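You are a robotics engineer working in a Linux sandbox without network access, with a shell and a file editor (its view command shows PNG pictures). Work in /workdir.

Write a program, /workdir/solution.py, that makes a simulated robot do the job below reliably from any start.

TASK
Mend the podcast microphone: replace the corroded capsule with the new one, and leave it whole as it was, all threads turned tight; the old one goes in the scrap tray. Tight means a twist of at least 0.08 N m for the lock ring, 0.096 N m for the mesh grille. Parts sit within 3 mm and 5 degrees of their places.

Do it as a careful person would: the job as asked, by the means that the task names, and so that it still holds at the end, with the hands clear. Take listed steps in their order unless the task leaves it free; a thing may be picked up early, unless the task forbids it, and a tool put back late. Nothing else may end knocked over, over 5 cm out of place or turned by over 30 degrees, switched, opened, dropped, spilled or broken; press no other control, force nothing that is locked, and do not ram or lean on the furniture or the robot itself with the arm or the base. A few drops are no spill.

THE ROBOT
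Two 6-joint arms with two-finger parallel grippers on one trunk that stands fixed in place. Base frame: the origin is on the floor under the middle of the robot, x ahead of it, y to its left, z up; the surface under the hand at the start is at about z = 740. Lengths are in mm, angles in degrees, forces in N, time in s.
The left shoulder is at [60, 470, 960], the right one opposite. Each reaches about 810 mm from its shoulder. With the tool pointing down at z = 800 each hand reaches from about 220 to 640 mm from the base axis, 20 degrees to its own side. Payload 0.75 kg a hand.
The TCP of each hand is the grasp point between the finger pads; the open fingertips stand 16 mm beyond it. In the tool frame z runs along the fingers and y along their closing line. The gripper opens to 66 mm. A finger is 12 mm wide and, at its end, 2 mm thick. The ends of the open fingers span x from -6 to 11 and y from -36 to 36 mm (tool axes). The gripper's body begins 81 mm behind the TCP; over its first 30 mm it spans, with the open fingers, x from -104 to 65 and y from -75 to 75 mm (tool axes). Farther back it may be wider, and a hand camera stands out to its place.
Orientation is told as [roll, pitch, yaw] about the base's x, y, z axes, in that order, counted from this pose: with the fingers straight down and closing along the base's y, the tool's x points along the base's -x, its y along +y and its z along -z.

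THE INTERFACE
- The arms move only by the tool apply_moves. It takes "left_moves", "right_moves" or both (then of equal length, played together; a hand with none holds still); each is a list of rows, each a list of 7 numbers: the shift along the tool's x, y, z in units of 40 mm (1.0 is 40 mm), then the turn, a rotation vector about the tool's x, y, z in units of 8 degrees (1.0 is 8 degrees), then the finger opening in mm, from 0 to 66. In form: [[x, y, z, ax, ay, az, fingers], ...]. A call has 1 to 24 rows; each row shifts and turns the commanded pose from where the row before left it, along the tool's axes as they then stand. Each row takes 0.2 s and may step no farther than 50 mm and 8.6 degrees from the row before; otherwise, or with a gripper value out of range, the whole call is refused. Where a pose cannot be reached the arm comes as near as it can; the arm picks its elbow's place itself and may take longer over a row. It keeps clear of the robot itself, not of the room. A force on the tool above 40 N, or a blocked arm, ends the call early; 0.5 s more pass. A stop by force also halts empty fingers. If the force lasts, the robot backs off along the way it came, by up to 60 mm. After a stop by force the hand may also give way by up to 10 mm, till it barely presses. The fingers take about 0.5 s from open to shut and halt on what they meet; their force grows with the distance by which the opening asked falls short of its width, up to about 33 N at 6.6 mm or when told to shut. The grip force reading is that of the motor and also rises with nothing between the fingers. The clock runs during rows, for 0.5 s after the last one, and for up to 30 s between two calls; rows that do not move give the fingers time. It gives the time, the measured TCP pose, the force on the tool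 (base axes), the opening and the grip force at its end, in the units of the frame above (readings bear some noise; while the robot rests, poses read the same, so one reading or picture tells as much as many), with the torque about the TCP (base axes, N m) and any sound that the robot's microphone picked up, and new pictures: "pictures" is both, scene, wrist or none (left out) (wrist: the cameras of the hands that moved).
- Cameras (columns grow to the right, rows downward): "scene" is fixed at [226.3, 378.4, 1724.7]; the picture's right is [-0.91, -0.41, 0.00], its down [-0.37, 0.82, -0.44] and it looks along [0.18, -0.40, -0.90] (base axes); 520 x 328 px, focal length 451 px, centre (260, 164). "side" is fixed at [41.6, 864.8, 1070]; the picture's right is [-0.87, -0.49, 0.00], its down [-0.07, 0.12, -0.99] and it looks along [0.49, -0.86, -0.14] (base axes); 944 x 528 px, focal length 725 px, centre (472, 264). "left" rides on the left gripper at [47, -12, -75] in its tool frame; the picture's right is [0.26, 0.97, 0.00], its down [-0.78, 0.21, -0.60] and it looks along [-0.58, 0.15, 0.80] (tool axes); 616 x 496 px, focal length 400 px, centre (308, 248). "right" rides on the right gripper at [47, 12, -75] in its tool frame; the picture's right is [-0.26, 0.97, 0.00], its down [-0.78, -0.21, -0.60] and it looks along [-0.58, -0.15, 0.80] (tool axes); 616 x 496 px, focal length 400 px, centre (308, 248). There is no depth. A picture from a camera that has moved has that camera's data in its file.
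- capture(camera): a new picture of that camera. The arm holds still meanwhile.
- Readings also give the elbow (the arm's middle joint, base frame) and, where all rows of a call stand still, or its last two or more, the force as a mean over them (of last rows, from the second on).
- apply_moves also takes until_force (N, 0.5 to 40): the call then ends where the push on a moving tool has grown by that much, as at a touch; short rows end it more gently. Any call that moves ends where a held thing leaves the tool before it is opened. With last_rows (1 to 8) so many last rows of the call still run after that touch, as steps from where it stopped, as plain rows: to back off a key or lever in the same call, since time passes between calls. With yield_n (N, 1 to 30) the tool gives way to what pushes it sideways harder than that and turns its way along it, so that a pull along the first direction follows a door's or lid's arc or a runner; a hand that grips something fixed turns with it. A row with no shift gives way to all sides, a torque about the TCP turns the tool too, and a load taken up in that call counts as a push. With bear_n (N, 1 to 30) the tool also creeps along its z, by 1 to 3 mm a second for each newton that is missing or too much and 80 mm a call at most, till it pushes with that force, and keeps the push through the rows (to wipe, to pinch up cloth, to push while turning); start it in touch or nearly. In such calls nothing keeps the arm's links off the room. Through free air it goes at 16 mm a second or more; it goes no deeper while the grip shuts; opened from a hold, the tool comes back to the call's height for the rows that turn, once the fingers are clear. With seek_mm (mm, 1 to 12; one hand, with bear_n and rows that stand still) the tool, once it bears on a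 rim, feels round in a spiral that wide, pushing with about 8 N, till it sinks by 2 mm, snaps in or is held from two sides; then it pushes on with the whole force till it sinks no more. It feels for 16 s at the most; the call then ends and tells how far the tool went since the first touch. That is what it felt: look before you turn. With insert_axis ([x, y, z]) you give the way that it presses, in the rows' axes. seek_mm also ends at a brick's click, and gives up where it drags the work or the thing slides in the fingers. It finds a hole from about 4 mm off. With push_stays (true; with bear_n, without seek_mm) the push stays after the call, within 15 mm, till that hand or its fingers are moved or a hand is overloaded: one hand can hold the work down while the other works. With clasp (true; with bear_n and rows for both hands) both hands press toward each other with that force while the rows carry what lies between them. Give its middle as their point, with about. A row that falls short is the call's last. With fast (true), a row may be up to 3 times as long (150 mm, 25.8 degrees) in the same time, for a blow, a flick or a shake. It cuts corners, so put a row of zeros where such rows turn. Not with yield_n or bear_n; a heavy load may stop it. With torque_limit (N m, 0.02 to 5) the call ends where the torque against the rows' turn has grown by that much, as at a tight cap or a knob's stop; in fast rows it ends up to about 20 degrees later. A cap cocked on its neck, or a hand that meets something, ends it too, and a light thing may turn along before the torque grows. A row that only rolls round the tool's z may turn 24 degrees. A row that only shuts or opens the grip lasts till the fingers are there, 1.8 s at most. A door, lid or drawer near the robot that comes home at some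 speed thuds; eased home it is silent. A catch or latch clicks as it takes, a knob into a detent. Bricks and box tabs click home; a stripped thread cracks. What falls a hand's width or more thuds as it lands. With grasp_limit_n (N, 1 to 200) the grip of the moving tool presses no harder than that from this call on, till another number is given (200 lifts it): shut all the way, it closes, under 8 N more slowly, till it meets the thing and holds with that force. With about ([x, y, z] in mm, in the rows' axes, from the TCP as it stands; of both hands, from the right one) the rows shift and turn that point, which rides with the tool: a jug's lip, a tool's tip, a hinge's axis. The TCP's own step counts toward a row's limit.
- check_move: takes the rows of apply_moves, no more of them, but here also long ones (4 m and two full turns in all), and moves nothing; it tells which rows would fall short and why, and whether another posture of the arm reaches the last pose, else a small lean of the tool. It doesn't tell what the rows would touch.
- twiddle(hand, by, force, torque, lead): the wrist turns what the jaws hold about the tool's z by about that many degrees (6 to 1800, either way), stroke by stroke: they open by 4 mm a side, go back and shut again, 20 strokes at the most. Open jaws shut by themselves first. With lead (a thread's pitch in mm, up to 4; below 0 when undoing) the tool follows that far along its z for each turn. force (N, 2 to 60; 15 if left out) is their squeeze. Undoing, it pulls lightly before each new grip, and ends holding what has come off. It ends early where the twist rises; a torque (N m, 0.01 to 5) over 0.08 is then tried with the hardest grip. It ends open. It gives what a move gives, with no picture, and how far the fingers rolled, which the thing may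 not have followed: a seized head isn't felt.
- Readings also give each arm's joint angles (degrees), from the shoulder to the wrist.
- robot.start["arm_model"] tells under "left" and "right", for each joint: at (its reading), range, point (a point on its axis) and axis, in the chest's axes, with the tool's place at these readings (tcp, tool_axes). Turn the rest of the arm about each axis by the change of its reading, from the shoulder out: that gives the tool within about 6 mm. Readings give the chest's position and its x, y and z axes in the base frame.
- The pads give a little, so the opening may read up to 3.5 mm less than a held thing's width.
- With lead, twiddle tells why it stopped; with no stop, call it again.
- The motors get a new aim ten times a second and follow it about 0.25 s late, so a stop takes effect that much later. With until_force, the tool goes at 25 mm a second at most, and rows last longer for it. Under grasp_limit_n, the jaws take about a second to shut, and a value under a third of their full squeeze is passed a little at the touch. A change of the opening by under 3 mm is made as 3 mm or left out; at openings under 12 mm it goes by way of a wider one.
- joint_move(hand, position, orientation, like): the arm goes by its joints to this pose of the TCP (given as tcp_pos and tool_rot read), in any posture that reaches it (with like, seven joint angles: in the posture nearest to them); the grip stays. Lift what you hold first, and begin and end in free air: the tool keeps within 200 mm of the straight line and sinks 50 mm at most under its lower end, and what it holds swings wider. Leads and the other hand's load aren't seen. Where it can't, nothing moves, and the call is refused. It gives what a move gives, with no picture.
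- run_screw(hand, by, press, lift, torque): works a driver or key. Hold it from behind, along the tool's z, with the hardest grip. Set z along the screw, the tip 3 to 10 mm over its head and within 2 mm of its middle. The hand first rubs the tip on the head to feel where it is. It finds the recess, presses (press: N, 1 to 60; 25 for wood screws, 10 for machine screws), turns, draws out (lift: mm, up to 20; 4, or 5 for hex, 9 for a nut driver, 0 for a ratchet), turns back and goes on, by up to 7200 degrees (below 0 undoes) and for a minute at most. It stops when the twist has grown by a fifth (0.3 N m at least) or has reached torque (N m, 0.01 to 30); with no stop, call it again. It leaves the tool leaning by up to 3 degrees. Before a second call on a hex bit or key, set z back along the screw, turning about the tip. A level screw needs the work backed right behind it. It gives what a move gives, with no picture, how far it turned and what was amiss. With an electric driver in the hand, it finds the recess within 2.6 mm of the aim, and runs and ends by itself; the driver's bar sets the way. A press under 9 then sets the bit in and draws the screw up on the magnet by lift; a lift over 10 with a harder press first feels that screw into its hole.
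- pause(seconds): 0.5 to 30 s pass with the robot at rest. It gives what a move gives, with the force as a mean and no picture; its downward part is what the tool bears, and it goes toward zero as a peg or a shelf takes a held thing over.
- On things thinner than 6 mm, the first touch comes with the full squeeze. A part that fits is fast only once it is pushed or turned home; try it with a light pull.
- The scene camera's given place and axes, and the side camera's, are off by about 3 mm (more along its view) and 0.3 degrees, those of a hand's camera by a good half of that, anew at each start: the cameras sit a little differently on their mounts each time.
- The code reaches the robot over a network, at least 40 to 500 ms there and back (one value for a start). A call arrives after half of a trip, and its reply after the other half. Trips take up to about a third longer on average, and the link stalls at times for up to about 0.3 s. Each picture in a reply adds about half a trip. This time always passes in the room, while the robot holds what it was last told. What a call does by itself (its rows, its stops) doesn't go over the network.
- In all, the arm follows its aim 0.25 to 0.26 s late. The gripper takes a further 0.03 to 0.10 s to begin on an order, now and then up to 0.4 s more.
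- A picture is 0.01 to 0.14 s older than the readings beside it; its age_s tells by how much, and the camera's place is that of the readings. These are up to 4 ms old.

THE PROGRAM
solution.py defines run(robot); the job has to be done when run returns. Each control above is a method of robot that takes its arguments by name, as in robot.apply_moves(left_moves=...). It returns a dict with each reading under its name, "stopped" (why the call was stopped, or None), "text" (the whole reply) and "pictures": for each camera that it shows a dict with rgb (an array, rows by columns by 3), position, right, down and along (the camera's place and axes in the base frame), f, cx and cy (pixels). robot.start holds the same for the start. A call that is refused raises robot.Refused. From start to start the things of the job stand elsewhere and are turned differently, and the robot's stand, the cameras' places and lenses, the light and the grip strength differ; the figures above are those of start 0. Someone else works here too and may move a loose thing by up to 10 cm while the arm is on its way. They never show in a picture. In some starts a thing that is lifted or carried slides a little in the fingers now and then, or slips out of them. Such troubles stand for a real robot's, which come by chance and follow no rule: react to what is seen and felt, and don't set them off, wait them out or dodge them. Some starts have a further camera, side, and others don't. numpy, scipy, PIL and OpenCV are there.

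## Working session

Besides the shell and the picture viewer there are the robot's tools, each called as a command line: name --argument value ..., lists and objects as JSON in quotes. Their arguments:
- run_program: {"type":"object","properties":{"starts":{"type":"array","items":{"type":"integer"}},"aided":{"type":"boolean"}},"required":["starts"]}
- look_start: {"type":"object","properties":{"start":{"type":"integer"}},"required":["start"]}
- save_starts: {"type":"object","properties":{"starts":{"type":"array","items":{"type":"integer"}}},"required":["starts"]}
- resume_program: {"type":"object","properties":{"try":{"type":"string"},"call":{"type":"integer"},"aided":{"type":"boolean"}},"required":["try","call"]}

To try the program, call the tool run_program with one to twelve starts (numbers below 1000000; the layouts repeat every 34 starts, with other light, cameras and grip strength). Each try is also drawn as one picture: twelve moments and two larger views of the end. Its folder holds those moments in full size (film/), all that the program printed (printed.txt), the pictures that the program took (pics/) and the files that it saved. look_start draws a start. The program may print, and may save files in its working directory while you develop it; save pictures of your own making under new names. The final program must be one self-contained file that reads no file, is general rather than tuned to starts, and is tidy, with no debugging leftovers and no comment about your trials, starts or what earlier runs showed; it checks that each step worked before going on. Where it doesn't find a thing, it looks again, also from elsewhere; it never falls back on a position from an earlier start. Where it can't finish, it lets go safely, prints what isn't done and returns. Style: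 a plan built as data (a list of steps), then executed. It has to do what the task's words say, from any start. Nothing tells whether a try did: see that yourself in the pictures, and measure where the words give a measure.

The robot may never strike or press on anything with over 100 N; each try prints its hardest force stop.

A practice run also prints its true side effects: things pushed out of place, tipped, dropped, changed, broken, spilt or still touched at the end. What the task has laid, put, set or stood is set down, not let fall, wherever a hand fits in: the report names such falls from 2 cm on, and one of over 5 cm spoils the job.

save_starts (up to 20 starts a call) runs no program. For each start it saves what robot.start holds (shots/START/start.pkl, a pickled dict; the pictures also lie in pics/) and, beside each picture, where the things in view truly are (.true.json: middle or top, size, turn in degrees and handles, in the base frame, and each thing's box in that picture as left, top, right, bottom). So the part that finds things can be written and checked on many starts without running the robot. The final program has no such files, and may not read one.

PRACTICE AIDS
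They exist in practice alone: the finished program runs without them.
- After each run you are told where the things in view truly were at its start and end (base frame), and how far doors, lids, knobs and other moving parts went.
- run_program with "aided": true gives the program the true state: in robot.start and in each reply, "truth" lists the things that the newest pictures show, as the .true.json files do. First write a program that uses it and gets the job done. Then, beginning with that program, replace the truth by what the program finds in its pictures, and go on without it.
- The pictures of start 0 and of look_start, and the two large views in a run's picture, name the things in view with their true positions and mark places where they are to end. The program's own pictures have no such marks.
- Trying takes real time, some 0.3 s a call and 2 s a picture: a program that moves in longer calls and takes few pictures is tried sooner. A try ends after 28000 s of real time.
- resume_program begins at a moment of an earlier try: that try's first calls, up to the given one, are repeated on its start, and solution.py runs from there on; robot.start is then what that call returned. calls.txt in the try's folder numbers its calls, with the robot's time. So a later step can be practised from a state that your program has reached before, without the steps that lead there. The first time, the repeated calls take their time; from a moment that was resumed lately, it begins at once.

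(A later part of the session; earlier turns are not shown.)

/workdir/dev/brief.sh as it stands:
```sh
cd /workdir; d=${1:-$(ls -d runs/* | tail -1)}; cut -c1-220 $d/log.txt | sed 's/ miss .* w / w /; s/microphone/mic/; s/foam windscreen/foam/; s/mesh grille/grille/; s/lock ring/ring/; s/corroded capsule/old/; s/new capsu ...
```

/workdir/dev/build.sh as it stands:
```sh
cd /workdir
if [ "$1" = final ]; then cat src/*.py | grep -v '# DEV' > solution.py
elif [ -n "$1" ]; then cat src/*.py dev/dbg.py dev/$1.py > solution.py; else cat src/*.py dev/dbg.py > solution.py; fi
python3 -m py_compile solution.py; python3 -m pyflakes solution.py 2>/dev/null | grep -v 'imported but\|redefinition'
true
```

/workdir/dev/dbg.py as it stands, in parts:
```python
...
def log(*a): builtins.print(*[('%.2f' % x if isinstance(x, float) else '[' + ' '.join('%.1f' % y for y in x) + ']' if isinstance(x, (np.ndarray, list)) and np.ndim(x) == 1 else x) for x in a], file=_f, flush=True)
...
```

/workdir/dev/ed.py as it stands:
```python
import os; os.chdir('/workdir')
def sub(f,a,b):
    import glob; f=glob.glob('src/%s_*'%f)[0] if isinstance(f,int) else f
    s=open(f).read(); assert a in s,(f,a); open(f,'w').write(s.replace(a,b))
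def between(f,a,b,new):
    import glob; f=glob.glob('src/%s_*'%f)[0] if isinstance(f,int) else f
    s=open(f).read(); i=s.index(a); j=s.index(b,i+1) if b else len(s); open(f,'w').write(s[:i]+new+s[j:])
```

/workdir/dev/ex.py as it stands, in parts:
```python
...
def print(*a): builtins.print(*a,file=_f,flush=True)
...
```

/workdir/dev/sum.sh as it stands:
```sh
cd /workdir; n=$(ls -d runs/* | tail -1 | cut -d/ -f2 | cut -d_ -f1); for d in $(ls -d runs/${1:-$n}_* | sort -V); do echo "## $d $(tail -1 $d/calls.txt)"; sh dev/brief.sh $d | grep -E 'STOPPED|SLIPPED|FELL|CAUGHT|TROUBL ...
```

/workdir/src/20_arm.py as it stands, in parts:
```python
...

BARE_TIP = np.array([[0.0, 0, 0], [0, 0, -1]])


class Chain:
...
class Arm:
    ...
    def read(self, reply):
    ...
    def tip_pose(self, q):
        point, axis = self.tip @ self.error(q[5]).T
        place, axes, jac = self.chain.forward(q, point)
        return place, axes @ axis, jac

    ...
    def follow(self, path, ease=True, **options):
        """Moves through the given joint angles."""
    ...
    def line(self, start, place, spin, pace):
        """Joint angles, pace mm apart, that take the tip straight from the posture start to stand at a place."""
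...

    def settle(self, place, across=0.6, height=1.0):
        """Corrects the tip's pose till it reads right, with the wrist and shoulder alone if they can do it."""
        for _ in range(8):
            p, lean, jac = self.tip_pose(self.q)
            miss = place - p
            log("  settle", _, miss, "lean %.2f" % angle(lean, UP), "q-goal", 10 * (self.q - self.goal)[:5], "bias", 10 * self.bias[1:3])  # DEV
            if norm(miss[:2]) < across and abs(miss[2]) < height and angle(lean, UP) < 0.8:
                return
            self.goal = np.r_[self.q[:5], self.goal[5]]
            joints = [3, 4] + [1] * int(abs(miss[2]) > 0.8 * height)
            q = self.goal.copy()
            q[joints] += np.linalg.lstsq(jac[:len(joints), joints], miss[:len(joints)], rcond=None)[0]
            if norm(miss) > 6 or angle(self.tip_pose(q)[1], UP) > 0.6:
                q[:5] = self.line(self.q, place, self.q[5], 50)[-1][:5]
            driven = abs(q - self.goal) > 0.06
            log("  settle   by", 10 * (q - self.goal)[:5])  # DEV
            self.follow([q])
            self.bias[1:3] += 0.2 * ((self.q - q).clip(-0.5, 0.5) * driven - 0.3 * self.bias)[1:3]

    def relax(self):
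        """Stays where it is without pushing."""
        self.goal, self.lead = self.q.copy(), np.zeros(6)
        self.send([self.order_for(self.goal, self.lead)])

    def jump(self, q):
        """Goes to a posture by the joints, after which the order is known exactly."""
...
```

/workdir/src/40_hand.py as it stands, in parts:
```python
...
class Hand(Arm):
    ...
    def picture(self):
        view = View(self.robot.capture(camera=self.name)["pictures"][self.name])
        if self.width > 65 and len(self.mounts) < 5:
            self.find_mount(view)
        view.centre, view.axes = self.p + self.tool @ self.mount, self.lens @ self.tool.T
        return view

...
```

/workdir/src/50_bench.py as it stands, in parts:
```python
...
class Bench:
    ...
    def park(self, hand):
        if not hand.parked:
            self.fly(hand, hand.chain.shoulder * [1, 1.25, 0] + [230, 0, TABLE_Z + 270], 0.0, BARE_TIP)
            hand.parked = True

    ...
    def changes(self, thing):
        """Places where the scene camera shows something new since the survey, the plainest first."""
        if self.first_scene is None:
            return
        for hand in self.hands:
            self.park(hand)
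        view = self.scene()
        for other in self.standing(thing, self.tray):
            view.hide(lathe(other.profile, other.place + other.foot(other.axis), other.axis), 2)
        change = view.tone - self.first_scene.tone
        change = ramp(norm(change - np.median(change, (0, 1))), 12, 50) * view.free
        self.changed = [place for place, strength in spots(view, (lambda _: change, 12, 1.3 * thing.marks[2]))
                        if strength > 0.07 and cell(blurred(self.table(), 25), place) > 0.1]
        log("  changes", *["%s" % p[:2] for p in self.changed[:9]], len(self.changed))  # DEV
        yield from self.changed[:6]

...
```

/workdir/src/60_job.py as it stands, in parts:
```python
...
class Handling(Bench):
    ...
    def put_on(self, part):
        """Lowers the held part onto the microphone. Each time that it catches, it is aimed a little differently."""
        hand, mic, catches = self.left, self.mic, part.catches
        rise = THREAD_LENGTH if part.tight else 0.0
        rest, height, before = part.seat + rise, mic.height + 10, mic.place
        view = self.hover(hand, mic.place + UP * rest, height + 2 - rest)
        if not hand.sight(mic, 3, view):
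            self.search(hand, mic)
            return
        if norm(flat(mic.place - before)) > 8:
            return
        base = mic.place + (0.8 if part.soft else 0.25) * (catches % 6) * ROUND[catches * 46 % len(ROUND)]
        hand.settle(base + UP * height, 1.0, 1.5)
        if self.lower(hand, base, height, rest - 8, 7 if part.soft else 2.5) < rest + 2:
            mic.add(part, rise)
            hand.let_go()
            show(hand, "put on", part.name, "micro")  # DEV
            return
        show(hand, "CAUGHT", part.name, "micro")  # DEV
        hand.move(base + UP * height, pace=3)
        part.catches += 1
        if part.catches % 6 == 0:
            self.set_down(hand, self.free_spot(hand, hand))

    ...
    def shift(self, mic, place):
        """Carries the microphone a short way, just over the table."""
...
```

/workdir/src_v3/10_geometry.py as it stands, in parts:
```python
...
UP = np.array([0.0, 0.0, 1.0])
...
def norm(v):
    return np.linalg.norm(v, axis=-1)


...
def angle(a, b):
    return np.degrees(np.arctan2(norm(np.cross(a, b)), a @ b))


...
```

```bash
cd /workdir && python3 - <<'E'
import sys; sys.argv=['x','046']
src=open('dev/st.py').read().split("if __name__")[0]; exec(src)
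for k in ('start48','start100'):
  for s in S:
    if k in s['f'] and len(s['it'])>3: print(k,s['what'],s['spin'],len(s['it']),np.mean([it[2] for it in s['it'][1:]],0))
E
grep -n "jump\|joint_move" dev/p*.py dev/lib0.py | head
```

```text
start48 grip mesh grille -160 4 [-0.6 -0.1  0.2  1.6  0.7]
start48 grip mesh grille -160 5 [-0.7 -0.2  0.6  0.9 -0.6]
start48 grip mesh grille -131 4 [ 0.   0.7 -2.7 -1.   1.4]
start48 grip lock ring -160 5 [-0.9  0.9 -3.  -0.7  2.8]
start48 grip lock ring -160 5 [-0.4  0.2 -0.8  0.6 -0.3]
start48   down 119 [0.8 1.5  None 8 [-1.7  2.3 -3.7  0.7  4.8]
start48 grip lock ring 0 4 [-2.8  0.  -1.4  2.1  3.9]
start48   down 140 [-0.2 1.3 None 4 [-1.2  2.4 -4.3  0.7  3.7]
start48 grip lock ring 159 6 [-1.6 -0.3 -2.4  0.5  3.9]
start48 grip lock ring 159 5 [-0.1  0.5 -1.5  0.2  3.2]
start48 grip lock ring 159 8 [-1.2  0.8 -2.7  0.2  4.2]
start48 grip lock ring 159 8 [-0.5  0.4 -3.3  1.5  5. ]
start48 grip mesh grille 11 4 [-2.3  1.2 -5.4  2.   8.4]
start48 grip mesh grille -24 8 [-3.  -1.   0.7 -1.3  0.6]
start100 grip foam windscreen 0 5 [ 0.   0.5  0.3 -0.5 -0.5]
start100 grip microphone 0 4 [-0.  -0.1  2.5 -0.8 -2.4]
start100 grip mesh grille -160 8 [-0.2 -0.4  3.7 -0.4 -5.4]
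start100 grip mesh grille -160 8 [-0.4 -0.9  3.4  0.  -4.7]
start100 grip mesh grille -160 8 [-0.2 -0.5  2.8  0.1 -6. ]
start100 grip mesh grille -160 7 [ 0.1 -0.8  1.9  0.4 -4.7]
start100 grip mesh grille 0 4 [ 0.   0.8  2.  -0.8 -5.5]
start100 grip lock ring -160 8 [-0.1 -0.2  3.3 -0.  -5.3]
start100 grip lock ring -160 8 [ 0.  -0.3  3.4  0.  -5.4]
start100 grip lock ring -160 6 [-0.1 -0.5  1.3  0.6 -3.7]
start100 grip lock ring -160 8 [ 0.  -0.3  1.7 -0.1 -4.3]
start100 grip corroded capsul -47 6 [ 0.   1.  -0.2  0.1  0.1]
start100   down 119 [1.0 1.7  None 8 [-0.6  0.1  3.3  0.1 -5. ]
start100 grip lock ring 0 4 [-2.   3.5 -4.6  1.1 -0.6]
start100   down 140 [-0.4 1.1 None 4 [ 0.  -3.   5.9  0.5 -3.5]
start100 grip lock ring 159 6 [-0.1 -0.   0.3 -1.1 -2.4]
start100 grip lock ring 158 4 [-0.   0.1  0.7  1.  -3.5]
start100 grip mesh grille 0 4 [-1.   4.1 -3.6  0.3 -0.6]
start100 grip mesh grille 159 7 [-0.2 -0.5  0.6  0.  -2.7]
start100 grip mesh grille 158 7 [ 0.  -0.1  0.1  0.  -3.5]
start100 grip mesh grille 159 6 [ 0.   0.3 -1.4  0.6  1.5]
start100 grip microphone 0 6 [ 0.  -0.1  0.   1.4  0. ]
start100   down 159 [-0.5 3.6 None 8 [-0.4 -1.4  4.7 -0.6 -0.8]
start100   down 159 [0.1 0.6  None 8 [-0.   0.5 -0.7 -0.   1.9]
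start100   down 159 [0.1 0.6  None 8 [-0.  -0.7  2.  -0.4 -1.4]
start100   down 159 [-0.7 -0. None 4 [ 0.3  0.3  2.8 -1.6 -2.6]
start100   down 159 [-0.1 0.9 None 6 [ 0.  -0.7  1.1 -0.8 -2. ]
start100   down 159 [0.8 0.5  None 5 [-0.  -1.   1.9 -0.8 -0.9]
dev/p1.py:5:    R.jump([300,-350,1000]); show(R,'R')
dev/p1.py:6:    L.jump([330,50,980]); show(L,'L')
dev/p10.py:2:    B=Job(robot); L=B.left; L.skew=turned(skew); L.lean_doubt=.7; L.mounts=[np.array(mount)]*5; L.mount=L.mounts[0]; L.opening=min(66,round(L.width)); L.jump(L.q); B.right.jump(B.right.q); B.right.parked=True
dev/p2.py:4:    log(L.jump(L.q)); show(L,'sync')
dev/p3.py:5:    L.jump(L.q); L.move(o+UP*185,along=D); P=np.array([440,290,739.])
dev/p4.py:2:    L=Hand(robot,'left'); L.jump(L.q); E=turned([.55,-2,0]); D=-E.T@UP; meta=[]
dev/p5.py:14:    L=Hand(robot,'left'); L.skew=np.eye(3); L.jump(L.q); P,mic=parts(); new=P['new']
dev/p6.py:3:    B=Bench(robot); L=B.left; L.skew=turned([-1.6,-1.6,3.6]); L.lean_doubt=.7; L.mounts=[np.array([47.9,-12.7,-77.3])]*5; L.mount=L.mounts[0]; L.opening=min(66,round(L.width)); L.jump(L.q); B.right.jump(B.right.q)
dev/p7.py:3:    B=Bench(robot); L=B.left; L.skew=turned([-1.6,-1.6,3.6]); L.lean_doubt=.7; L.mounts=[np.array([47.9,-12.7,-77.3])]*5; L.mount=L.mounts[0]; L.opening=min(66,round(L.width)); L.jump(L.q); B.right.jump(B.right.q)
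dev/p8.py:3:    B=Job(robot); L=B.left; L.skew=turned([-1.6,-1.6,3.6]); L.lean_doubt=.7; L.mounts=[np.array([47.9,-12.7,-77.3])]*5; L.mount=L.mounts[0]; L.opening=min(66,round(L.width)); L.jump(L.q); B.right.jump(B.right.q)
```

```bash
cd /workdir && sh dev/brief.sh runs/046_start55 | sed -n '/back in its place/,$p' | grep -v '  settle\|  down' | cut -c1-170 | head -36
```

```text
== put the mic back in its place t1041
== push the foam on t1041
way foam left 0 cramp 0.00
  #94 see foam [414.8 246.9 739.2] d [0.5 -0.3 -0.1 -0.6 0.1] score 0.96 dbt 0.29
  #95 see foam [414.3 247.4 739.1] d [-0.6 0.3 -0.0 -0.7 0.3] score 0.94 dbt 0.22
STOPPED t1066 at [413.6 248.6 740.1] w 50.0 stopped in row 3 (left hand): the held thing left the tool; the commanded pose is now the measured one 
grip foam t1068 at [414.4 248.6 740.2] w 50.0  
  #96 hold foam [2.3 0.3 42.1] [0.3 0.1] d [-0.3 0.4 -0.0 0.1 0.2] score 0.85
  #97 hold foam [2.5 0.4 41.9] [0.1 0.0] d [0.0 -0.0 -0.2 -0.0 0.3] score 0.87
  #98 see mic [470.7 118.4 739.3] d [0.0 -0.9 0.1 -0.2 0.0] score 0.80 dbt 0.53
CAUGHT t1095 at [471.9 117.4 880.8] w 54.2  T foam 469 117 912 y-155 t2 | micro 470 118 796 y-33 t0
  #99 hold foam [3.8 0.4 41.0] [-1.7 -0.4] d [0.3 -0.2 -0.9 -0.4 1.8] score 0.90
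  #100 see mic [468.0 120.1 739.2] d [-3.4 2.1 -0.0 -0.4 -0.7] score 0.61 dbt 0.28
CAUGHT t1123 at [469.3 120.5 866.6] w 54.2  T foam 468 120 897 y-154 t7 | micro 470 118 796 y-33 t0
  #101 hold foam [0.4 0.4 40.5] [4.6 -0.4] d [0.2 -0.0 -0.4 -0.1 -6.3] score 0.89
ODD slid 6.3 deg 3.4 mm t1130 at [468.3 122.3 904.5] w 54.2  T foam 467 121 935 y-154 t6
  #102 hold foam [0.4 0.4 40.6] [4.7 -0.4] d [0.0 -0.0 0.1 -0.0 -0.0] score 0.88
  #103 see mic [469.9 118.9 738.2] d [1.5 -0.9 -1.0 -0.2 -0.3] score 0.80 dbt 0.54
CAUGHT t1153 at [470.5 118.4 880.7] w 54.2  T foam 469 118 909 y-154 t1 | micro 470 118 796 y-33 t0
  #104 hold foam [0.4 0.4 40.6] [4.7 -0.4] d [-0.0 -0.0 -0.0 0.0 -0.0] score 0.88
  #105 see mic [470.7 118.5 739.2] d [0.7 -0.4 1.0 -0.1 -0.1] score 0.77 dbt 0.54
CAUGHT t1175 at [472.1 119.4 882.3] w 54.2  T foam 471 119 912 y-153 t0 | micro 470 118 796 y-33 t0
  #106 hold foam [0.5 0.4 40.6] [4.4 -0.4] d [-0.0 0.0 0.0 0.0 0.2] score 0.87
  #107 see mic [470.8 118.4 739.3] d [0.0 -0.0 0.1 -0.1 -0.0] score 0.81 dbt 0.54
CAUGHT t1205 at [469.6 118.0 886.4] w 54.2  T foam 468 117 916 y-154 t1 | micro 470 118 796 y-33 t0
  #108 hold foam [0.5 0.4 40.5] [4.5 -0.4] d [-0.0 0.0 -0.1 0.0 -0.1] score 0.89
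  #109 see mic [470.9 118.4 739.1] d [0.1 0.1 -0.2 -0.0 -0.0] score 0.79 dbt 0.53
CAUGHT t1225 at [475.0 115.8 886.4] w 54.2  T foam 474 115 916 y-154 t4 | micro 470 118 796 y-33 t0
spot [410.0 250.0 740.0] [0.0 0.0 1.0] cramp 0.00 1
  #110 hold foam [2.6 0.4 40.9] [0.5 -0.4] d [-0.1 -0.0 0.2 -0.0 4.0] score 0.92
  #111 see foam [412.2 249.4 738.8] d [-0.7 0.2 0.1 -0.8 0.2] score 0.92 dbt 0.20
set down t1252 at [412.7 248.9 738.7] w 66.0  T foam 411 249 769 y-146 t0 | micro 470 118 796 y-33 t0
way foam left 0 cramp 0.00
  #112 see foam [412.4 249.0 739.1] d [0.3 -0.1 0.3 -0.6 0.2] score 0.95 dbt 0.31
  #113 see foam [412.2 249.3 739.1] d [-0.2 0.2 -0.1 -0.7 0.2] score 0.93 dbt 0.23
STOPPED t1274 at [410.6 249.6 739.5] w 49.5 stopped in row 3 (left hand): the held thing left the tool; the commanded pose is now the measured one 
```

```bash
cd /workdir && sh dev/brief.sh runs/046_start55 | sed -n '/#98 see/,/#99 hold/p;/#105 see/,/#106 hold/p;/#114 hold/,$p' | grep -v '  settle' | cut -c1-170 ; sh dev/brief.sh runs/046_start100 | grep CAUGHT; grep -c 'CAUGHT.*foam' runs/036_*/log.txt runs/040_*/log.txt | tr '\n' ' ' | sed 's/runs.//g; s/.log.txt//g'; grep -n "def lower" -A14 src_v2/60*
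```

```text
  #98 see mic [470.7 118.4 739.3] d [0.0 -0.9 0.1 -0.2 0.0] score 0.80 dbt 0.53
  down 159 [-0.5 1.5 157.4] [-0.1 -0.5]
  down 155 [0.7 1.0 153.9] [-0.5 -1.0]
  down 151 [-0.2 2.0 147.6] [-0.3 -2.0]
  down 147 [0.3 0.6 146.9] [-0.5 -2.3]
  down 143 [1.7 -0.3 145.6] [-1.3 -2.1]
  down 139 [1.6 -0.2 144.1] [-2.1 -2.0]
  down 135 [0.9 -0.9 141.8] [-2.6 -1.6]
  down 131 [1.2 -1.0 141.5] [-3.2 -1.0]
CAUGHT t1095 at [471.9 117.4 880.8] w 54.2  T foam 469 117 912 y-155 t2 | micro 470 118 796 y-33 t0
  #99 hold foam [3.8 0.4 41.0] [-1.7 -0.4] d [0.3 -0.2 -0.9 -0.4 1.8] score 0.90
  #105 see mic [470.7 118.5 739.2] d [0.7 -0.4 1.0 -0.1 -0.1] score 0.77 dbt 0.54
  down 159 [-1.5 -0.6 159.0] [0.7 -0.2]
  down 155 [-1.0 -0.9 154.7] [1.1 0.2]
  down 151 [-1.4 -0.3 153.4] [1.8 0.4]
  down 147 [1.4 -1.0 148.3] [1.1 0.9]
  down 143 [0.3 -0.1 145.7] [1.0 0.9]
  down 139 [-0.0 -0.8 143.2] [1.0 1.3]
  down 135 [0.0 -1.0 143.1] [1.0 1.8]
CAUGHT t1175 at [472.1 119.4 882.3] w 54.2  T foam 471 119 912 y-153 t0 | micro 470 118 796 y-33 t0
  #106 hold foam [0.5 0.4 40.6] [4.4 -0.4] d [-0.0 0.0 0.0 0.0 0.2] score 0.87
  #114 hold foam [1.5 0.1 41.8] [0.2 0.3] d [0.5 0.3 0.3 0.3 0.1] score 0.85
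  #115 hold foam [1.6 0.0 41.8] [-0.2 0.6] d [-0.1 0.1 0.0 0.3 0.4] score 0.89
  #116 see mic [471.0 118.3 739.3] d [0.1 0.1 0.2 -0.2 0.0] score 0.80 dbt 0.30
  down 159 [0.7 0.7 158.1] [-0.8 0.1]
  down 155 [0.5 1.3 155.8] [-1.0 -0.6]
  down 151 [1.3 0.3 149.2] [-1.7 -0.7]
  down 147 [0.6 0.0 147.2] [-2.0 -0.7]
  down 143 [-0.5 0.5 142.3] [-1.7 -1.0]
  down 139 [-0.3 -0.2 137.6] [-1.5 -0.9]
  down 135 [0.2 -0.2 133.7] [-1.6 -0.8]
  down 131 [-0.1 0.0 129.4] [-1.6 -0.8]
  down 127 [-0.1 0.2 125.5] [-1.5 -0.9]
  down 123 [0.2 -0.0 121.9] [-1.6 -0.9]
  down 119 [-0.3 0.7 116.3] [-1.4 -1.2]
  down 115 [0.4 0.3 113.1] [-1.7 -1.3]
  down 111 [0.4 0.3 108.9] [-1.9 -1.5]
  down 107 [0.5 0.4 106.0] [-2.1 -1.7]
  down 103 [0.8 0.2 105.5] [-2.5 -1.8]
  down 99 [1.0 -0.1 105.3] [-3.1 -1.8]
put on t1314 at [473.1 117.6 845.3] w 66.0  T foam 470 118 876 y-155 t0 | micro 470 118 796 y-33 t0
  #117 see mic [471.3 118.5 739.0] d [0.3 0.1 -0.3 -0.1 -0.0] score 0.94 dbt 0.08
  #118 see foam [471.3 118.6 846.0] d [0.0 0.0 -0.0 -0.3 0.0] score 0.92 dbt 0.21
rise -0.02
== take the hands away t1314
CAUGHT t1092 at [387.6 -8.4 884.2] w 50.0  T foam 388 -7 915 y-90 t2 | micro 388 -6 796 y-89 t0
CAUGHT t1109 at [385.0 -4.0 885.9] w 50.0  T foam 385 -3 915 y-89 t5 | micro 388 -6 796 y-89 t0
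CAUGHT t1147 at [387.2 -8.2 868.2] w 53.5  T foam 388 -8 897 y-91 t6 | micro 388 -6 796 y-89 t0
CAUGHT t1176 at [386.8 -6.1 883.2] w 53.5  T foam 388 -6 911 y-90 t0 | micro 387 -6 796 y-89 t0
CAUGHT t1203 at [385.2 -7.2 883.5] w 53.5  T foam 386 -6 912 y-91 t1 | micro 387 -6 796 y-89 t0
CAUGHT t1223 at [389.4 -9.4 889.6] w 53.5  T foam 390 -8 918 y-91 t1 | micro 387 -6 796 y-89 t0
CAUGHT t1298 at [386.8 -7.2 863.5] w 53.3  T foam 387 -6 895 y-92 t1 | micro 387 -6 796 y-89 t0
036_start1:0 036_start10:0 036_start11:0 036_start12:0 036_start13:0 036_start14:0 036_start15:0 036_start4:1 036_start5:0 036_start6:0 040_start16:6 040_start17:0 040_start18:0 040_start19:0 040_start20:0 040_start21:2 040_start22:0 040_start23:0 040_start24:0 040_start25:0 040_start26:0 040_start27:0 54:    def lower(self, hand, base, height, lowest, lag=2.5):
55-        """Sinks the held part over a base point in short steps till it is held up. Gives the height reached."""
56-        shift = flat(hand.tip_pose(hand.goal)[0] - base) + 0.6 * flat(base - hand.at)
57-        while height > lowest and hand.at[2] - base[2] < height + lag:
58-            height -= 4
59-            hand.move(base + shift.clip(-3, 3) + UP * height, pace=2, ease=False)
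60-            shift = shift.clip(-3, 3) + 0.5 * flat(base - hand.at)
61-            log("  down %d" % height, hand.at - base, shift[:2])  # DEV
62-        return hand.at[2] - base[2]
63-
64-    def hover(self, hand, place, height):
65-        """Brings the held part upright over a place, and gives the picture from there."""
66-        for _ in range(3):
67-            tip = hand.tip
68-            self.travel(hand, place + UP * height, self.stance(hand, hand.held, place, hand.tilt)[1])
```

```bash
cd /workdir && python3 - <<'E'
exec(open('/workdir/dev/ed.py').read())
between(20,"    def settle(","    def relax(",'''    def settle(self, place, across=0.6, height=1.0):
        """Corrects the tip's pose till it reads right, with the wrist and shoulder alone if they can do it.

        It grows less exacting as it goes, and learns by how much each joint misses its goal.
        """
        for leeway in np.linspace(0.8, 2.4, 14).clip(1):
            p, lean, jac = self.tip_pose(self.q)
            miss = place - p
            _ = locals().get("_n", -1) + 1; _n = _  # DEV
            log("  settle", _, miss, "lean %.2f" % angle(lean, UP), "q-goal", 10 * (self.q - self.goal)[:5], "bias", 10 * self.bias[:5])  # DEV
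            if max(norm(miss[:2]) / across, abs(miss[2]) / height, angle(lean, UP) / 0.8) < leeway:
                return
            self.goal = np.r_[self.q[:5], self.goal[5]]
            joints = [3, 4] + [1] * int(abs(miss[2]) > 0.8 * height)
            q = self.goal.copy()
            q[joints] += np.linalg.lstsq(jac[:len(joints), joints], miss[:len(joints)], rcond=None)[0]
            if norm(miss) > 6 or angle(self.tip_pose(q)[1], UP) > 0.6 * leeway:
                q[:5] = self.line(self.q, place, self.q[5], 50)[-1][:5]
            log("  settle   by", 10 * (q - self.goal)[:5])  # DEV
            self.follow([q])
            self.bias += LEARNING * ((self.q - q).clip(-0.5, 0.5) - 0.15 * self.bias)

''')
sub(20,"BARE_TIP = np.array([[0.0, 0, 0], [0, 0, -1]])\n","BARE_TIP = np.array([[0.0, 0, 0], [0, 0, -1]])\nLEARNING = np.array([0.4, 0.25, 0.25, 0.4, 0.4, 0])\n")
sub(60,"""            self.park(hand)
            hand.picture()
""","""            self.park(hand)
            hand.jump(hand.goal)
            hand.picture()
""")
sub(60,"""log("  down %d" % height, hand.at - base, shift[:2])""","""log("  down %d" % height, hand.at - base, shift[:2], hand.reply[hand.name + "_contact_force"], np.degrees(hand.tip_pose(hand.q)[1][:2]), hand.width)""")
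sub(60,"7 if part.soft else 2.5","15 if part.soft else 2.5")
E
cat > dev/p12.py <<'E'
PLAN=PLAN[:3]+[PLAN[14],PLAN[1]]*6+[PLAN[14]]
E
sh dev/build.sh p12
```

```text
(no output)
```

run_program --starts '[100,55,16,53]' --aided true

```text
start 100: the program ran to its end; ended at 849 s after 568 calls; force stops 0; side effects: none; picture: runs/047_start100/film.png
truly, at the start (base frame, mm): podcast microphone middle [394.0, -17.0, 796.0], turned -89.0 degrees; new capsule middle [265.0, -56.0, 755.0], turned -136.0 degrees; foam windscreen middle [394.0, -17.0, 876.0], turned -89.0 degrees; mesh grille middle [394.0, -17.0, 864.0], turned -89.0 degrees; scrap tray top [452.0, -170.0, 744.0], turned -90.0 degrees; capsule holder middle [312.0, -140.0, 746.0], turned 90.0 degrees; scrap tray middle [452.0, -170.0, 753.0], turned -90.0 degrees; black keycap middle [312.0, 356.0, 745.0], turned -84.0 degrees; orange keycap middle [372.0, 356.0, 745.0], turned -99.0 degrees; leaflet middle [658.0, 83.0, 873.0], turned -79.0 degrees; jog wheel middle [492.0, 350.0, 748.0], turned 90.0 degrees; purple keycap middle [312.0, 408.0, 745.0], turned -92.0 degrees; blue keycap middle [372.0, 408.0, 745.0], turned -84.0 degrees; green keycap middle [432.0, 408.0, 745.0], turned -90.0 degrees; red plug middle [358.0, -525.0, 745.0], turned 90.0 degrees
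truly, at the end (base frame, mm): podcast microphone middle [368.0, 17.0, 796.0], turned -89.0 degrees; new capsule middle [265.0, -56.0, 755.0], turned -136.0 degrees; foam windscreen middle [369.0, 17.0, 876.0], turned -117.0 degrees; mesh grille middle [368.0, 17.0, 864.0], turned -89.0 degrees; scrap tray top [452.0, -170.0, 744.0], turned -90.0 degrees; capsule holder middle [312.0, -140.0, 746.0], turned 90.0 degrees; scrap tray middle [452.0, -170.0, 753.0], turned -90.0 degrees; red plug middle [358.0, -565.0, 745.0], turned 90.0 degrees; red plug middle [358.0, -525.0, 745.0], turned 90.0 degrees; leaflet middle [658.0, 83.0, 873.0], turned -79.0 degrees; red patch lead middle [474.0, -545.0, 742.0]; orange keycap middle [372.0, 356.0, 745.0], turned -99.0 degrees; black keycap middle [312.0, 356.0, 745.0], turned -84.0 degrees; jog wheel middle [492.0, 350.0, 748.0], turned 90.0 degrees; blue keycap middle [372.0, 408.0, 745.0], turned -84.0 degrees; purple keycap middle [312.0, 408.0, 745.0], turned -92.0 degrees
The microphone is mended.

start 55: the program ran to its end; ended at 815 s after 503 calls; force stops 0; side effects: none; picture: runs/047_start55/film.png
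truly, at the start (base frame, mm): podcast microphone middle [483.0, 104.0, 796.0], turned -33.0 degrees; new capsule middle [382.0, -184.0, 755.0], turned -69.0 degrees; foam windscreen middle [483.0, 104.0, 876.0], turned -33.0 degrees; mesh grille middle [483.0, 104.0, 864.0], turned -33.0 degrees; scrap tray top [556.0, -63.0, 744.0], turned 146.0 degrees; capsule holder middle [412.0, -90.0, 746.0], turned 90.0 degrees; scrap tray middle [556.0, -63.0, 753.0], turned 146.0 degrees; black keycap middle [412.0, 406.0, 745.0], turned -84.0 degrees; orange keycap middle [472.0, 406.0, 745.0], turned -99.0 degrees; purple keycap middle [412.0, 458.0, 745.0], turned -92.0 degrees; blue keycap middle [472.0, 458.0, 745.0], turned -84.0 degrees
truly, at the end (base frame, mm): podcast microphone middle [471.0, 116.0, 796.0], turned -32.0 degrees; new capsule middle [382.0, -184.0, 755.0], turned -69.0 degrees; foam windscreen middle [471.0, 117.0, 876.0], turned -140.0 degrees; mesh grille middle [471.0, 116.0, 864.0], turned -32.0 degrees; scrap tray top [556.0, -63.0, 744.0], turned 146.0 degrees; scrap tray middle [556.0, -63.0, 753.0], turned 146.0 degrees; capsule holder middle [412.0, -90.0, 746.0], turned 90.0 degrees; leaflet middle [746.0, 147.0, 873.0], turned -87.0 degrees; red plug middle [458.0, -515.0, 745.0], turned 90.0 degrees; orange keycap middle [472.0, 406.0, 745.0], turned -99.0 degrees; black keycap middle [412.0, 406.0, 745.0], turned -84.0 degrees; red plug middle [458.0, -475.0, 745.0], turned 90.0 degrees; jog wheel middle [592.0, 400.0, 748.0], turned 90.0 degrees; blue keycap middle [472.0, 458.0, 745.0], turned -84.0 degrees; green keycap middle [532.0, 458.0, 745.0], turned -90.0 degrees; purple keycap middle [412.0, 458.0, 745.0], turned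 -92.0 degrees
The microphone is mended.

start 16: the program ran to its end; ended at 815 s after 563 calls; force stops 0; side effects: none; picture: runs/047_start16/film.png
truly, at the start (base frame, mm): podcast microphone middle [477.0, 94.0, 796.0], turned -130.0 degrees; new capsule middle [362.0, 72.0, 755.0], turned 24.0 degrees; foam windscreen middle [477.0, 94.0, 876.0], turned -130.0 degrees; mesh grille middle [477.0, 94.0, 864.0], turned -130.0 degrees; scrap tray top [502.0, -70.0, 744.0], turned -90.0 degrees; capsule holder middle [362.0, -40.0, 746.0], turned 90.0 degrees; scrap tray middle [502.0, -70.0, 753.0], turned -90.0 degrees
truly, at the end (base frame, mm): podcast microphone middle [464.0, 106.0, 796.0], turned -130.0 degrees; new capsule middle [362.0, 72.0, 755.0], turned 24.0 degrees; foam windscreen middle [464.0, 106.0, 876.0], turned 127.0 degrees; mesh grille middle [464.0, 106.0, 864.0], turned -130.0 degrees; scrap tray top [502.0, -70.0, 744.0], turned -90.0 degrees; scrap tray middle [502.0, -70.0, 753.0], turned -90.0 degrees; capsule holder middle [362.0, -40.0, 746.0], turned 90.0 degrees; leaflet middle [746.0, 66.0, 873.0], turned -84.0 degrees; red plug middle [408.0, -465.0, 745.0], turned 90.0 degrees; red plug middle [408.0, -425.0, 745.0], turned 90.0 degrees; jog wheel middle [542.0, 450.0, 748.0], turned 90.0 degrees; orange keycap middle [422.0, 456.0, 745.0], turned -99.0 degrees; red patch lead middle [524.0, -445.0, 742.0]; black keycap middle [362.0, 456.0, 745.0], turned -84.0 degrees; green keycap middle [482.0, 508.0, 745.0], turned -90.0 degrees; blue keycap middle [422.0, 508.0, 745.0], turned -84.0 degrees
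Trying again, because the left hand was stopped on its way up.
The microphone is mended.

start 53: the program ran to its end; ended at 2318 s after 1613 calls; force stops 0; side effects: none; picture: runs/047_start53/film.png
truly, at the start (base frame, mm): podcast microphone middle [519.0, 141.0, 796.0], turned -140.0 degrees; new capsule middle [397.0, 31.0, 755.0], turned -179.0 degrees; foam windscreen middle [519.0, 141.0, 876.0], turned -140.0 degrees; mesh grille middle [519.0, 141.0, 864.0], turned -140.0 degrees; scrap tray top [497.0, -62.0, 744.0], turned -91.0 degrees; capsule holder middle [412.0, -90.0, 746.0], turned 90.0 degrees; scrap tray middle [497.0, -62.0, 753.0], turned -91.0 degrees; black keycap middle [412.0, 406.0, 745.0], turned -84.0 degrees; orange keycap middle [472.0, 406.0, 745.0], turned -99.0 degrees; purple keycap middle [412.0, 458.0, 745.0], turned -92.0 degrees; blue keycap middle [472.0, 458.0, 745.0], turned -84.0 degrees
truly, at the end (base frame, mm): podcast microphone middle [501.0, 155.0, 796.0], turned -139.0 degrees; new capsule middle [397.0, 31.0, 755.0], turned -179.0 degrees; foam windscreen middle [495.0, 155.0, 903.0], turned -49.0 degrees; mesh grille middle [501.0, 155.0, 864.0], turned -139.0 degrees; scrap tray top [497.0, -62.0, 744.0], turned -91.0 degrees; red keycap middle [412.0, 510.0, 745.0], turned -94.0 degrees; purple keycap middle [412.0, 458.0, 745.0], turned -92.0 degrees; red plug middle [458.0, -515.0, 745.0], turned 90.0 degrees; white keycap middle [472.0, 510.0, 745.0], turned -99.0 degrees; red plug middle [458.0, -475.0, 745.0], turned 90.0 degrees; black keycap middle [412.0, 406.0, 745.0], turned -84.0 degrees; blue keycap middle [472.0, 458.0, 745.0], turned -84.0 degrees; keypad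 case middle [512.0, 660.0, 757.0], turned -90.0 degrees; yellow keycap middle [532.0, 510.0, 745.0], turned -92.0 degrees; orange keycap middle [472.0, 406.0, 745.0], turned -99.0 degrees; green keycap middle [532.0, 458.0, 745.0], turned -90.0 degrees
Trying again, because the left hand does not reach [495. 161. 904.].
Trying again, because the left hand was stopped on its way up.
Trying again, because the left hand does not reach [494. 161. 905.].
Trying again, because the left hand does not reach [495. 160. 906.].
Trying again, because the left hand does not reach [494. 161. 904.].
Trying again, because the left hand does not reach [495. 160. 905.].
Stopped, because the foam windscreen is nowhere to be seen. Not done: push the foam windscreen on; pull off the foam windscreen; push the foam windscreen on.
```

```bash
cd /workdir; sh dev/sum.sh; python3 dev/st.py 047 2>/dev/null | grep -v nan; cat runs/047_*/log.txt | grep CAUGHT | cut -c1-200
```

```text
## runs/047_start16 563 814.8 s capture
CAUGHT foam; rise -0.08; CAUGHT foam; ODD slid 4.8 deg 8.4 mm t299 at [460.4 113.4 909.7] w 53.4  T foam 460 111 944 y172 t5
rise -0.01; rise -0.01; rise -0.05; rise -0.08; rise -0.10; RETRY the left hand was stopped on its way up
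rise -0.09; 
## runs/047_start53 1613 2317.6 s apply_moves
rise -0.03; rise -0.00; rise -0.10; rise -0.03; CAUGHT foam; rise -0.09; CAUGHT foam; ODD slid 5.5 deg 3.1 mm t622 at [498.9 158.3 904.7] w 53.5  T foam 499 157 935 y-160 t8
CAUGHT foam; ODD slid 5.5 deg 2.5 mm t654 at [495.1 159.8 906.3] w 53.5  T foam 496 158 935 y-161 t11
CAUGHT foam; ODD slid 1.1 deg 9.5 mm t724 at [493.4 161.5 903.0] w 50.6  T foam 494 159 923 y-162 t3
CAUGHT foam; ODD slid 17.7 deg 12.7 mm t754 at [495.5 161.5 906.7] w 53.8  T foam 497 159 941 y-159 t16
RETRY the left hand does not reach [495. 161. 904.]
CAUGHT foam; RETRY the left hand was stopped on its way up
CAUGHT foam; ODD slid 12.3 deg 7.3 mm t893 at [496.6 160.6 906.3] w 53.5  T foam 496 159 939 y-160 t15
CAUGHT foam; CAUGHT foam; ODD slid 10.3 deg 5.8 mm t986 at [494.6 162.2 905.2] w 53.5  T foam 495 160 936 y-161 t13
CAUGHT foam; CAUGHT foam; CAUGHT foam; ODD slid 9.4 deg 4.3 mm t1095 at [441.2 296.0 776.1] w 53.5  T foam 441 295 806 y-152 t12
ODD slid 1.3 deg 5.1 mm t1135 at [494.0 161.2 902.4] w 50.8  T foam 494 159 926 y-162 t4
CAUGHT foam; ODD slid 10.4 deg 7.4 mm t1163 at [497.9 158.4 914.0] w 53.3  T foam 498 157 946 y-161 t14
CAUGHT foam; ODD slid 1.0 deg 6.7 mm t1197 at [529.1 303.7 777.3] w 53.3  T foam 531 303 799 y-145 t18
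CAUGHT foam; ODD slid 24.1 deg 13.7 mm t1256 at [493.1 162.9 902.8] w 53.5  T foam 492 162 937 y-160 t21
RETRY the left hand does not reach [494. 161. 905.]
CAUGHT foam; ODD slid 5.6 deg 6.6 mm t1324 at [492.7 161.6 904.3] w 53.3  T foam 492 160 939 y-161 t8
CAUGHT foam; ODD slid 9.6 deg 3.0 mm t1350 at [493.3 161.8 908.4] w 53.5  T foam 492 161 937 y-161 t17
RETRY the left hand does not reach [495. 160. 906.]
CAUGHT foam; ODD slid 28.0 deg 18.2 mm t1430 at [376.7 244.8 775.7] w 54.0  T foam 372 247 817 y-141 t27
CAUGHT foam; ODD slid 24.7 deg 15.2 mm t1505 at [492.6 161.4 904.3] w 54.4  T foam 490 161 940 y-64 t19
RETRY the left hand does not reach [494. 161. 904.]
CAUGHT foam; ODD slid 20.8 deg 11.9 mm t1570 at [494.8 161.5 905.7] w 54.0  T foam 494 160 938 y-67 t17
RETRY the left hand does not reach [495. 160. 905.]
CAUGHT foam; ODD slid 2.9 deg 5.4 mm t1639 at [496.8 159.5 905.6] w 53.5  T foam 496 158 940 y-70 t6
CAUGHT foam; ODD slid 6.6 deg 2.9 mm t1660 at [495.1 159.1 905.5] w 53.5  T foam 495 158 934 y-70 t9
CAUGHT foam; CAUGHT foam; CAUGHT foam; ODD slid 12.1 deg 9.8 mm t1771 at [496.2 160.9 907.9] w 53.5  T foam 495 160 944 y-73 t15
CAUGHT foam; ODD slid 4.7 deg 2.7 mm t1846 at [495.6 160.7 887.4] w 50.2  T foam 496 159 916 y-72 t7
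CAUGHT foam; ODD slid 5.7 deg 3.6 mm t1863 at [494.3 161.5 900.4] w 53.3  T foam 495 160 931 y-72 t10
CAUGHT foam; ODD slid 6.1 deg 2.8 mm t1891 at [385.6 260.7 773.6] w 53.3  T foam 387 259 803 y-40 t17
CAUGHT foam; ODD slid 12.4 deg 15.9 mm t1964 at [491.3 161.6 904.2] w 54.2  T foam 488 162 948 y-57 t14
ODD absent
TROUBLE the foam is nowhere to be seen

## runs/047_start55 503 814.9 s capture
rise -0.05; rise -0.05; rise -0.04; rise -0.08; rise -0.05; rise -0.06; rise -0.09; 
## runs/047_start100 568 849.1 s capture
rise -0.02; rise -0.00; rise -0.04; rise -0.02; rise -0.03; CAUGHT foam; ODD slid 1.8 deg 4.3 mm t647 at [367.1 16.1 906.8] w 53.5  T foam 368 18 939 y-115 t2
CAUGHT foam; rise -0.01; CAUGHT foam; rise -0.04; 
start100/ other 15 its 2.5 mean [-0.  -0.4  0.3  0.1  1.3] sd [0.4 1.4 2.6 1.2 2.5]
start100/ held 10 its 4.2 mean [ 0.  -0.2  0.4 -0.1 -0.5] sd [0.6 1.9 3.4 1.1 3.2]
start16/l other 15 its 3.5 mean [ 0.1  0.1 -0.1  0.2  0.9] sd [0.5 1.9 1.7 1.2 2.5]
start16/l held 9 its 3.9 mean [ 0.1 -0.4  0.5  0.1 -0.5] sd [0.6 2.2 3.3 1.3 3.3]
start53/l other 28 its 3.1 mean [ 0.1 -0.3  0.8  0.1  0.2] sd [0.7 1.8 2.8 1.2 2.6]
start53/l held 35 its 3.5 mean [ 0.1 -0.   0.  -0.3  0.4] sd [0.8 2.5 4.7 1.2 3.2]
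start55/l other 15 its 2.7 mean [-0.3 -0.2  0.8  0.   0. ] sd [0.6 2.1 2.9 1.3 2.3]
start55/l held 7 its 2.6 mean [ 0.4  0.2  0.6 -0.1  0.4] sd [0.8 1.7 2.6 1.1 2.6]
CAUGHT t638 at [367.8 15.8 853.0] miss [5.2 -4.9 13.6] spin 0 F [3.9 -5.8 11.2] tw -0.02 w 53.5  T foam windscreen 368 18 885 y-116 t4 | micro 369 17 796 y-88 t0
CAUGHT t676 at [367.4 16.4 853.6] miss [5.6 -4.7 14.1] spin 0 F [5.1 -6.0 11.9] tw 0.07 w 53.5  T foam windscreen 368 18 882 y-116 t3 | micro 369 17 796 y-89 t0
CAUGHT t808 at [368.0 14.9 849.0] miss [3.8 2.1 10.3] spin 0 F [-0.3 2.5 11.7] tw 0.01 w 53.3  T foam windscreen 368 16 879 y-116 t3 | micro 368 17 797 y-89 t0
CAUGHT t164 at [464.7 108.8 854.7] miss [6.3 -4.5 13.2] spin 0 F [5.8 -4.5 12.0] tw -0.02 w 53.4  T foam windscreen 464 106 885 y171 t3 | micro 465 106 796 y-130 t0
CAUGHT t292 at [464.5 109.4 865.4] miss [6.9 -2.2 16.0] spin 0 F [3.5 -3.0 16.4] tw 0.02 w 53.4  T foam windscreen 463 108 900 y172 t7 | micro 465 106 796 y-130 t0
CAUGHT t501 at [502.7 155.3 879.1] miss [3.4 -3.1 16.3] spin 0 F [9.1 -7.6 8.4] tw -0.05 w 50.8  T foam windscreen 502 154 912 y-161 t1 | micro 502 154 796 y-139 t0
CAUGHT t615 at [499.3 157.7 870.1] miss [6.0 -3.2 15.8] spin 0 F [5.4 -3.2 15.9] tw -0.03 w 53.5  T foam windscreen 499 157 900 y-160 t10 | micro 502 154 796 y-139 t0
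CAUGHT t647 at [497.9 159.1 873.3] miss [5.9 -0.0 18.0] spin 0 F [3.4 -0.7 19.1] tw 0.06 w 53.5  T foam windscreen 497 158 902 y-161 t14 | micro 502 154 796 y-139 t0
CAUGHT t679 at [495.3 161.3 876.3] miss [2.1 -4.1 16.3] spin 0 F [-3.8 3.5 16.0] tw -0.09 w 53.5  T foam windscreen 495 160 904 y-160 t18 | micro 502 155 796 y-139 t0
CAUGHT t748 at [495.3 159.8 870.1] miss [6.7 2.8 15.6] spin 0 F [4.8 -1.3 15.3] tw -0.01 w 53.8  T foam windscreen 495 158 905 y-159 t17 | micro 502 154 796 y-139 t0
CAUGHT t817 at [500.6 157.2 862.0] miss [5.3 -4.3 15.4] spin 0 F [7.2 -5.7 14.4] tw 0.09 w 53.5  T foam windscreen 500 156 895 y-161 t7 | micro 502 155 796 y-139 t0
CAUGHT t887 at [497.8 159.2 870.5] miss [6.1 -2.3 15.8] spin 0 F [2.9 -1.4 17.7] tw 0.00 w 53.5  T foam windscreen 496 159 904 y-160 t16 | micro 502 155 796 y-139 t0
CAUGHT t914 at [495.9 160.6 875.8] miss [4.7 -0.1 16.1] spin 0 F [4.9 -1.5 21.2] tw 0.09 w 53.5  T foam windscreen 495 160 905 y-160 t18 | micro 502 155 796 y-139 t0
CAUGHT t979 at [497.8 159.2 871.4] miss [3.2 -5.0 16.7] spin 0 F [-0.7 -0.1 15.9] tw -0.07 w 53.5  T foam windscreen 497 159 903 y-161 t14 | micro 502 155 796 y-139 t0
CAUGHT t1001 at [492.8 161.1 888.0] miss [3.9 -1.4 16.8] spin 0 F [3.1 -1.7 5.9] tw 0.06 w 53.5  T foam windscreen 492 160 916 y-161 t10 | micro 502 155 796 y-139 t0
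CAUGHT t1064 at [500.9 156.8 865.9] miss [7.5 0.1 15.0] spin 0 F [5.6 -1.9 13.0] tw 0.10 w 53.8  T foam windscreen 499 156 898 y-166 t7 | micro 502 155 796 y-139 t0
CAUGHT t1086 at [497.7 158.9 874.1] miss [-1.2 -7.4 15.5] spin 0 F [-1.6 -0.8 14.6] tw -0.02 w 53.5  T foam windscreen 497 158 903 y-163 t14 | micro 502 155 796 y-139 t0
CAUGHT t1157 at [497.3 159.5 869.6] miss [5.3 -0.8 15.2] spin 0 F [3.3 -1.7 18.3] tw 0.18 w 53.3  T foam windscreen 497 158 902 y-161 t14 | micro 502 155 796 y-139 t0
CAUGHT t1187 at [496.7 161.4 877.6] miss [4.6 -1.8 18.4] spin -12 F [-8.4 6.8 15.7] tw -0.03 w 53.5  T foam windscreen 496 160 906 y-173 t16 | micro 502 155 796 y-139 t0
CAUGHT t1250 at [495.9 160.6 871.4] miss [5.8 -2.1 16.8] spin 0 F [4.3 -2.4 17.4] tw -0.12 w 53.5  T foam windscreen 493 161 906 y-159 t23 | micro 502 155 796 y-139 t0
CAUGHT t1317 at [500.4 157.1 864.4] miss [8.8 1.8 17.7] spin 0 F [4.3 -1.0 16.7] tw 0.03 w 53.5  T foam windscreen 498 157 899 y-161 t10 | micro 502 155 796 y-139 t0
CAUGHT t1343 at [496.8 160.4 875.8] miss [-0.1 -5.3 16.2] spin 0 F [3.5 -3.9 18.4] tw -0.04 w 53.5  T foam windscreen 495 160 904 y-160 t18 | micro 501 155 796 y-139 t0
CAUGHT t1420 at [495.5 161.2 864.9] miss [7.8 4.0 18.4] spin 0 F [-1.2 3.9 17.5] tw -0.07 w 54.2  T foam windscreen 489 163 906 y-142 t29 | micro 501 155 796 y-139 t0
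CAUGHT t1499 at [497.2 159.7 871.5] miss [5.8 0.9 17.1] spin 0 F [3.5 -1.0 16.8] tw 0.09 w 54.6  T foam windscreen 493 160 907 y-64 t20 | micro 501 155 796 y-139 t0
CAUGHT t1564 at [496.9 159.9 873.9] miss [5.4 -3.7 15.3] spin 0 F [4.2 -1.9 16.8] tw -0.02 w 54.0  T foam windscreen 494 160 906 y-67 t18 | micro 501 155 796 y-139 t0
CAUGHT t1632 at [501.0 156.1 862.1] miss [9.3 -2.4 15.8] spin 0 F [4.0 -3.7 13.3] tw -0.03 w 53.5  T foam windscreen 499 156 896 y-70 t8 | micro 501 155 796 y-139 t0
CAUGHT t1654 at [499.1 158.6 872.6] miss [3.5 -4.7 15.0] spin 0 F [4.1 -3.0 16.1] tw -0.03 w 53.5  T foam windscreen 498 158 902 y-70 t12 | micro 502 155 796 y-138 t0
CAUGHT t1674 at [493.0 161.9 890.9] miss [3.7 -1.0 16.0] spin 0 F [10.4 -5.9 8.6] tw 0.07 w 53.5  T foam windscreen 492 161 919 y-71 t6 | micro 502 155 796 y-138 t0
CAUGHT t1698 at [500.9 156.8 862.4] miss [7.9 -0.9 15.1] spin 0 F [4.2 -1.8 13.7] tw 0.11 w 53.5  T foam windscreen 500 156 890 y-71 t6 | micro 501 155 796 y-138 t0
CAUGHT t1764 at [497.3 159.8 867.8] miss [5.9 -2.8 17.0] spin 0 F [4.9 -3.1 16.9] tw 0.00 w 53.5  T foam windscreen 495 160 904 y-73 t17 | micro 501 155 796 y-138 t0
CAUGHT t1791 at [494.6 160.4 888.0] miss [4.1 -1.6 16.3] spin 0 F [11.4 -8.4 7.2] tw 0.00 w 53.5  T foam windscreen 494 159 916 y-72 t9 | micro 501 155 796 y-138 t0
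CAUGHT t1856 at [497.9 159.3 871.1] miss [5.3 -4.4 16.5] spin 0 F [-7.5 4.3 17.3] tw 0.14 w 53.3  T foam windscreen 497 158 901 y-72 t12 | micro 501 155 796 y-138 t0
CAUGHT t1882 at [494.2 162.2 876.0] miss [4.6 -2.3 16.7] spin 0 F [2.3 -2.3 11.4] tw 0.05 w 53.3  T foam windscreen 494 161 905 y-73 t19 | micro 501 155 796 y-139 t0
CAUGHT t1957 at [499.6 158.1 862.2] miss [8.7 3.3 15.4] spin 0 F [2.5 1.6 15.2] tw -0.04 w 54.4  T foam windscreen 495 159 906 y-58 t16 | micro 501 155 796 y-139 t0
```

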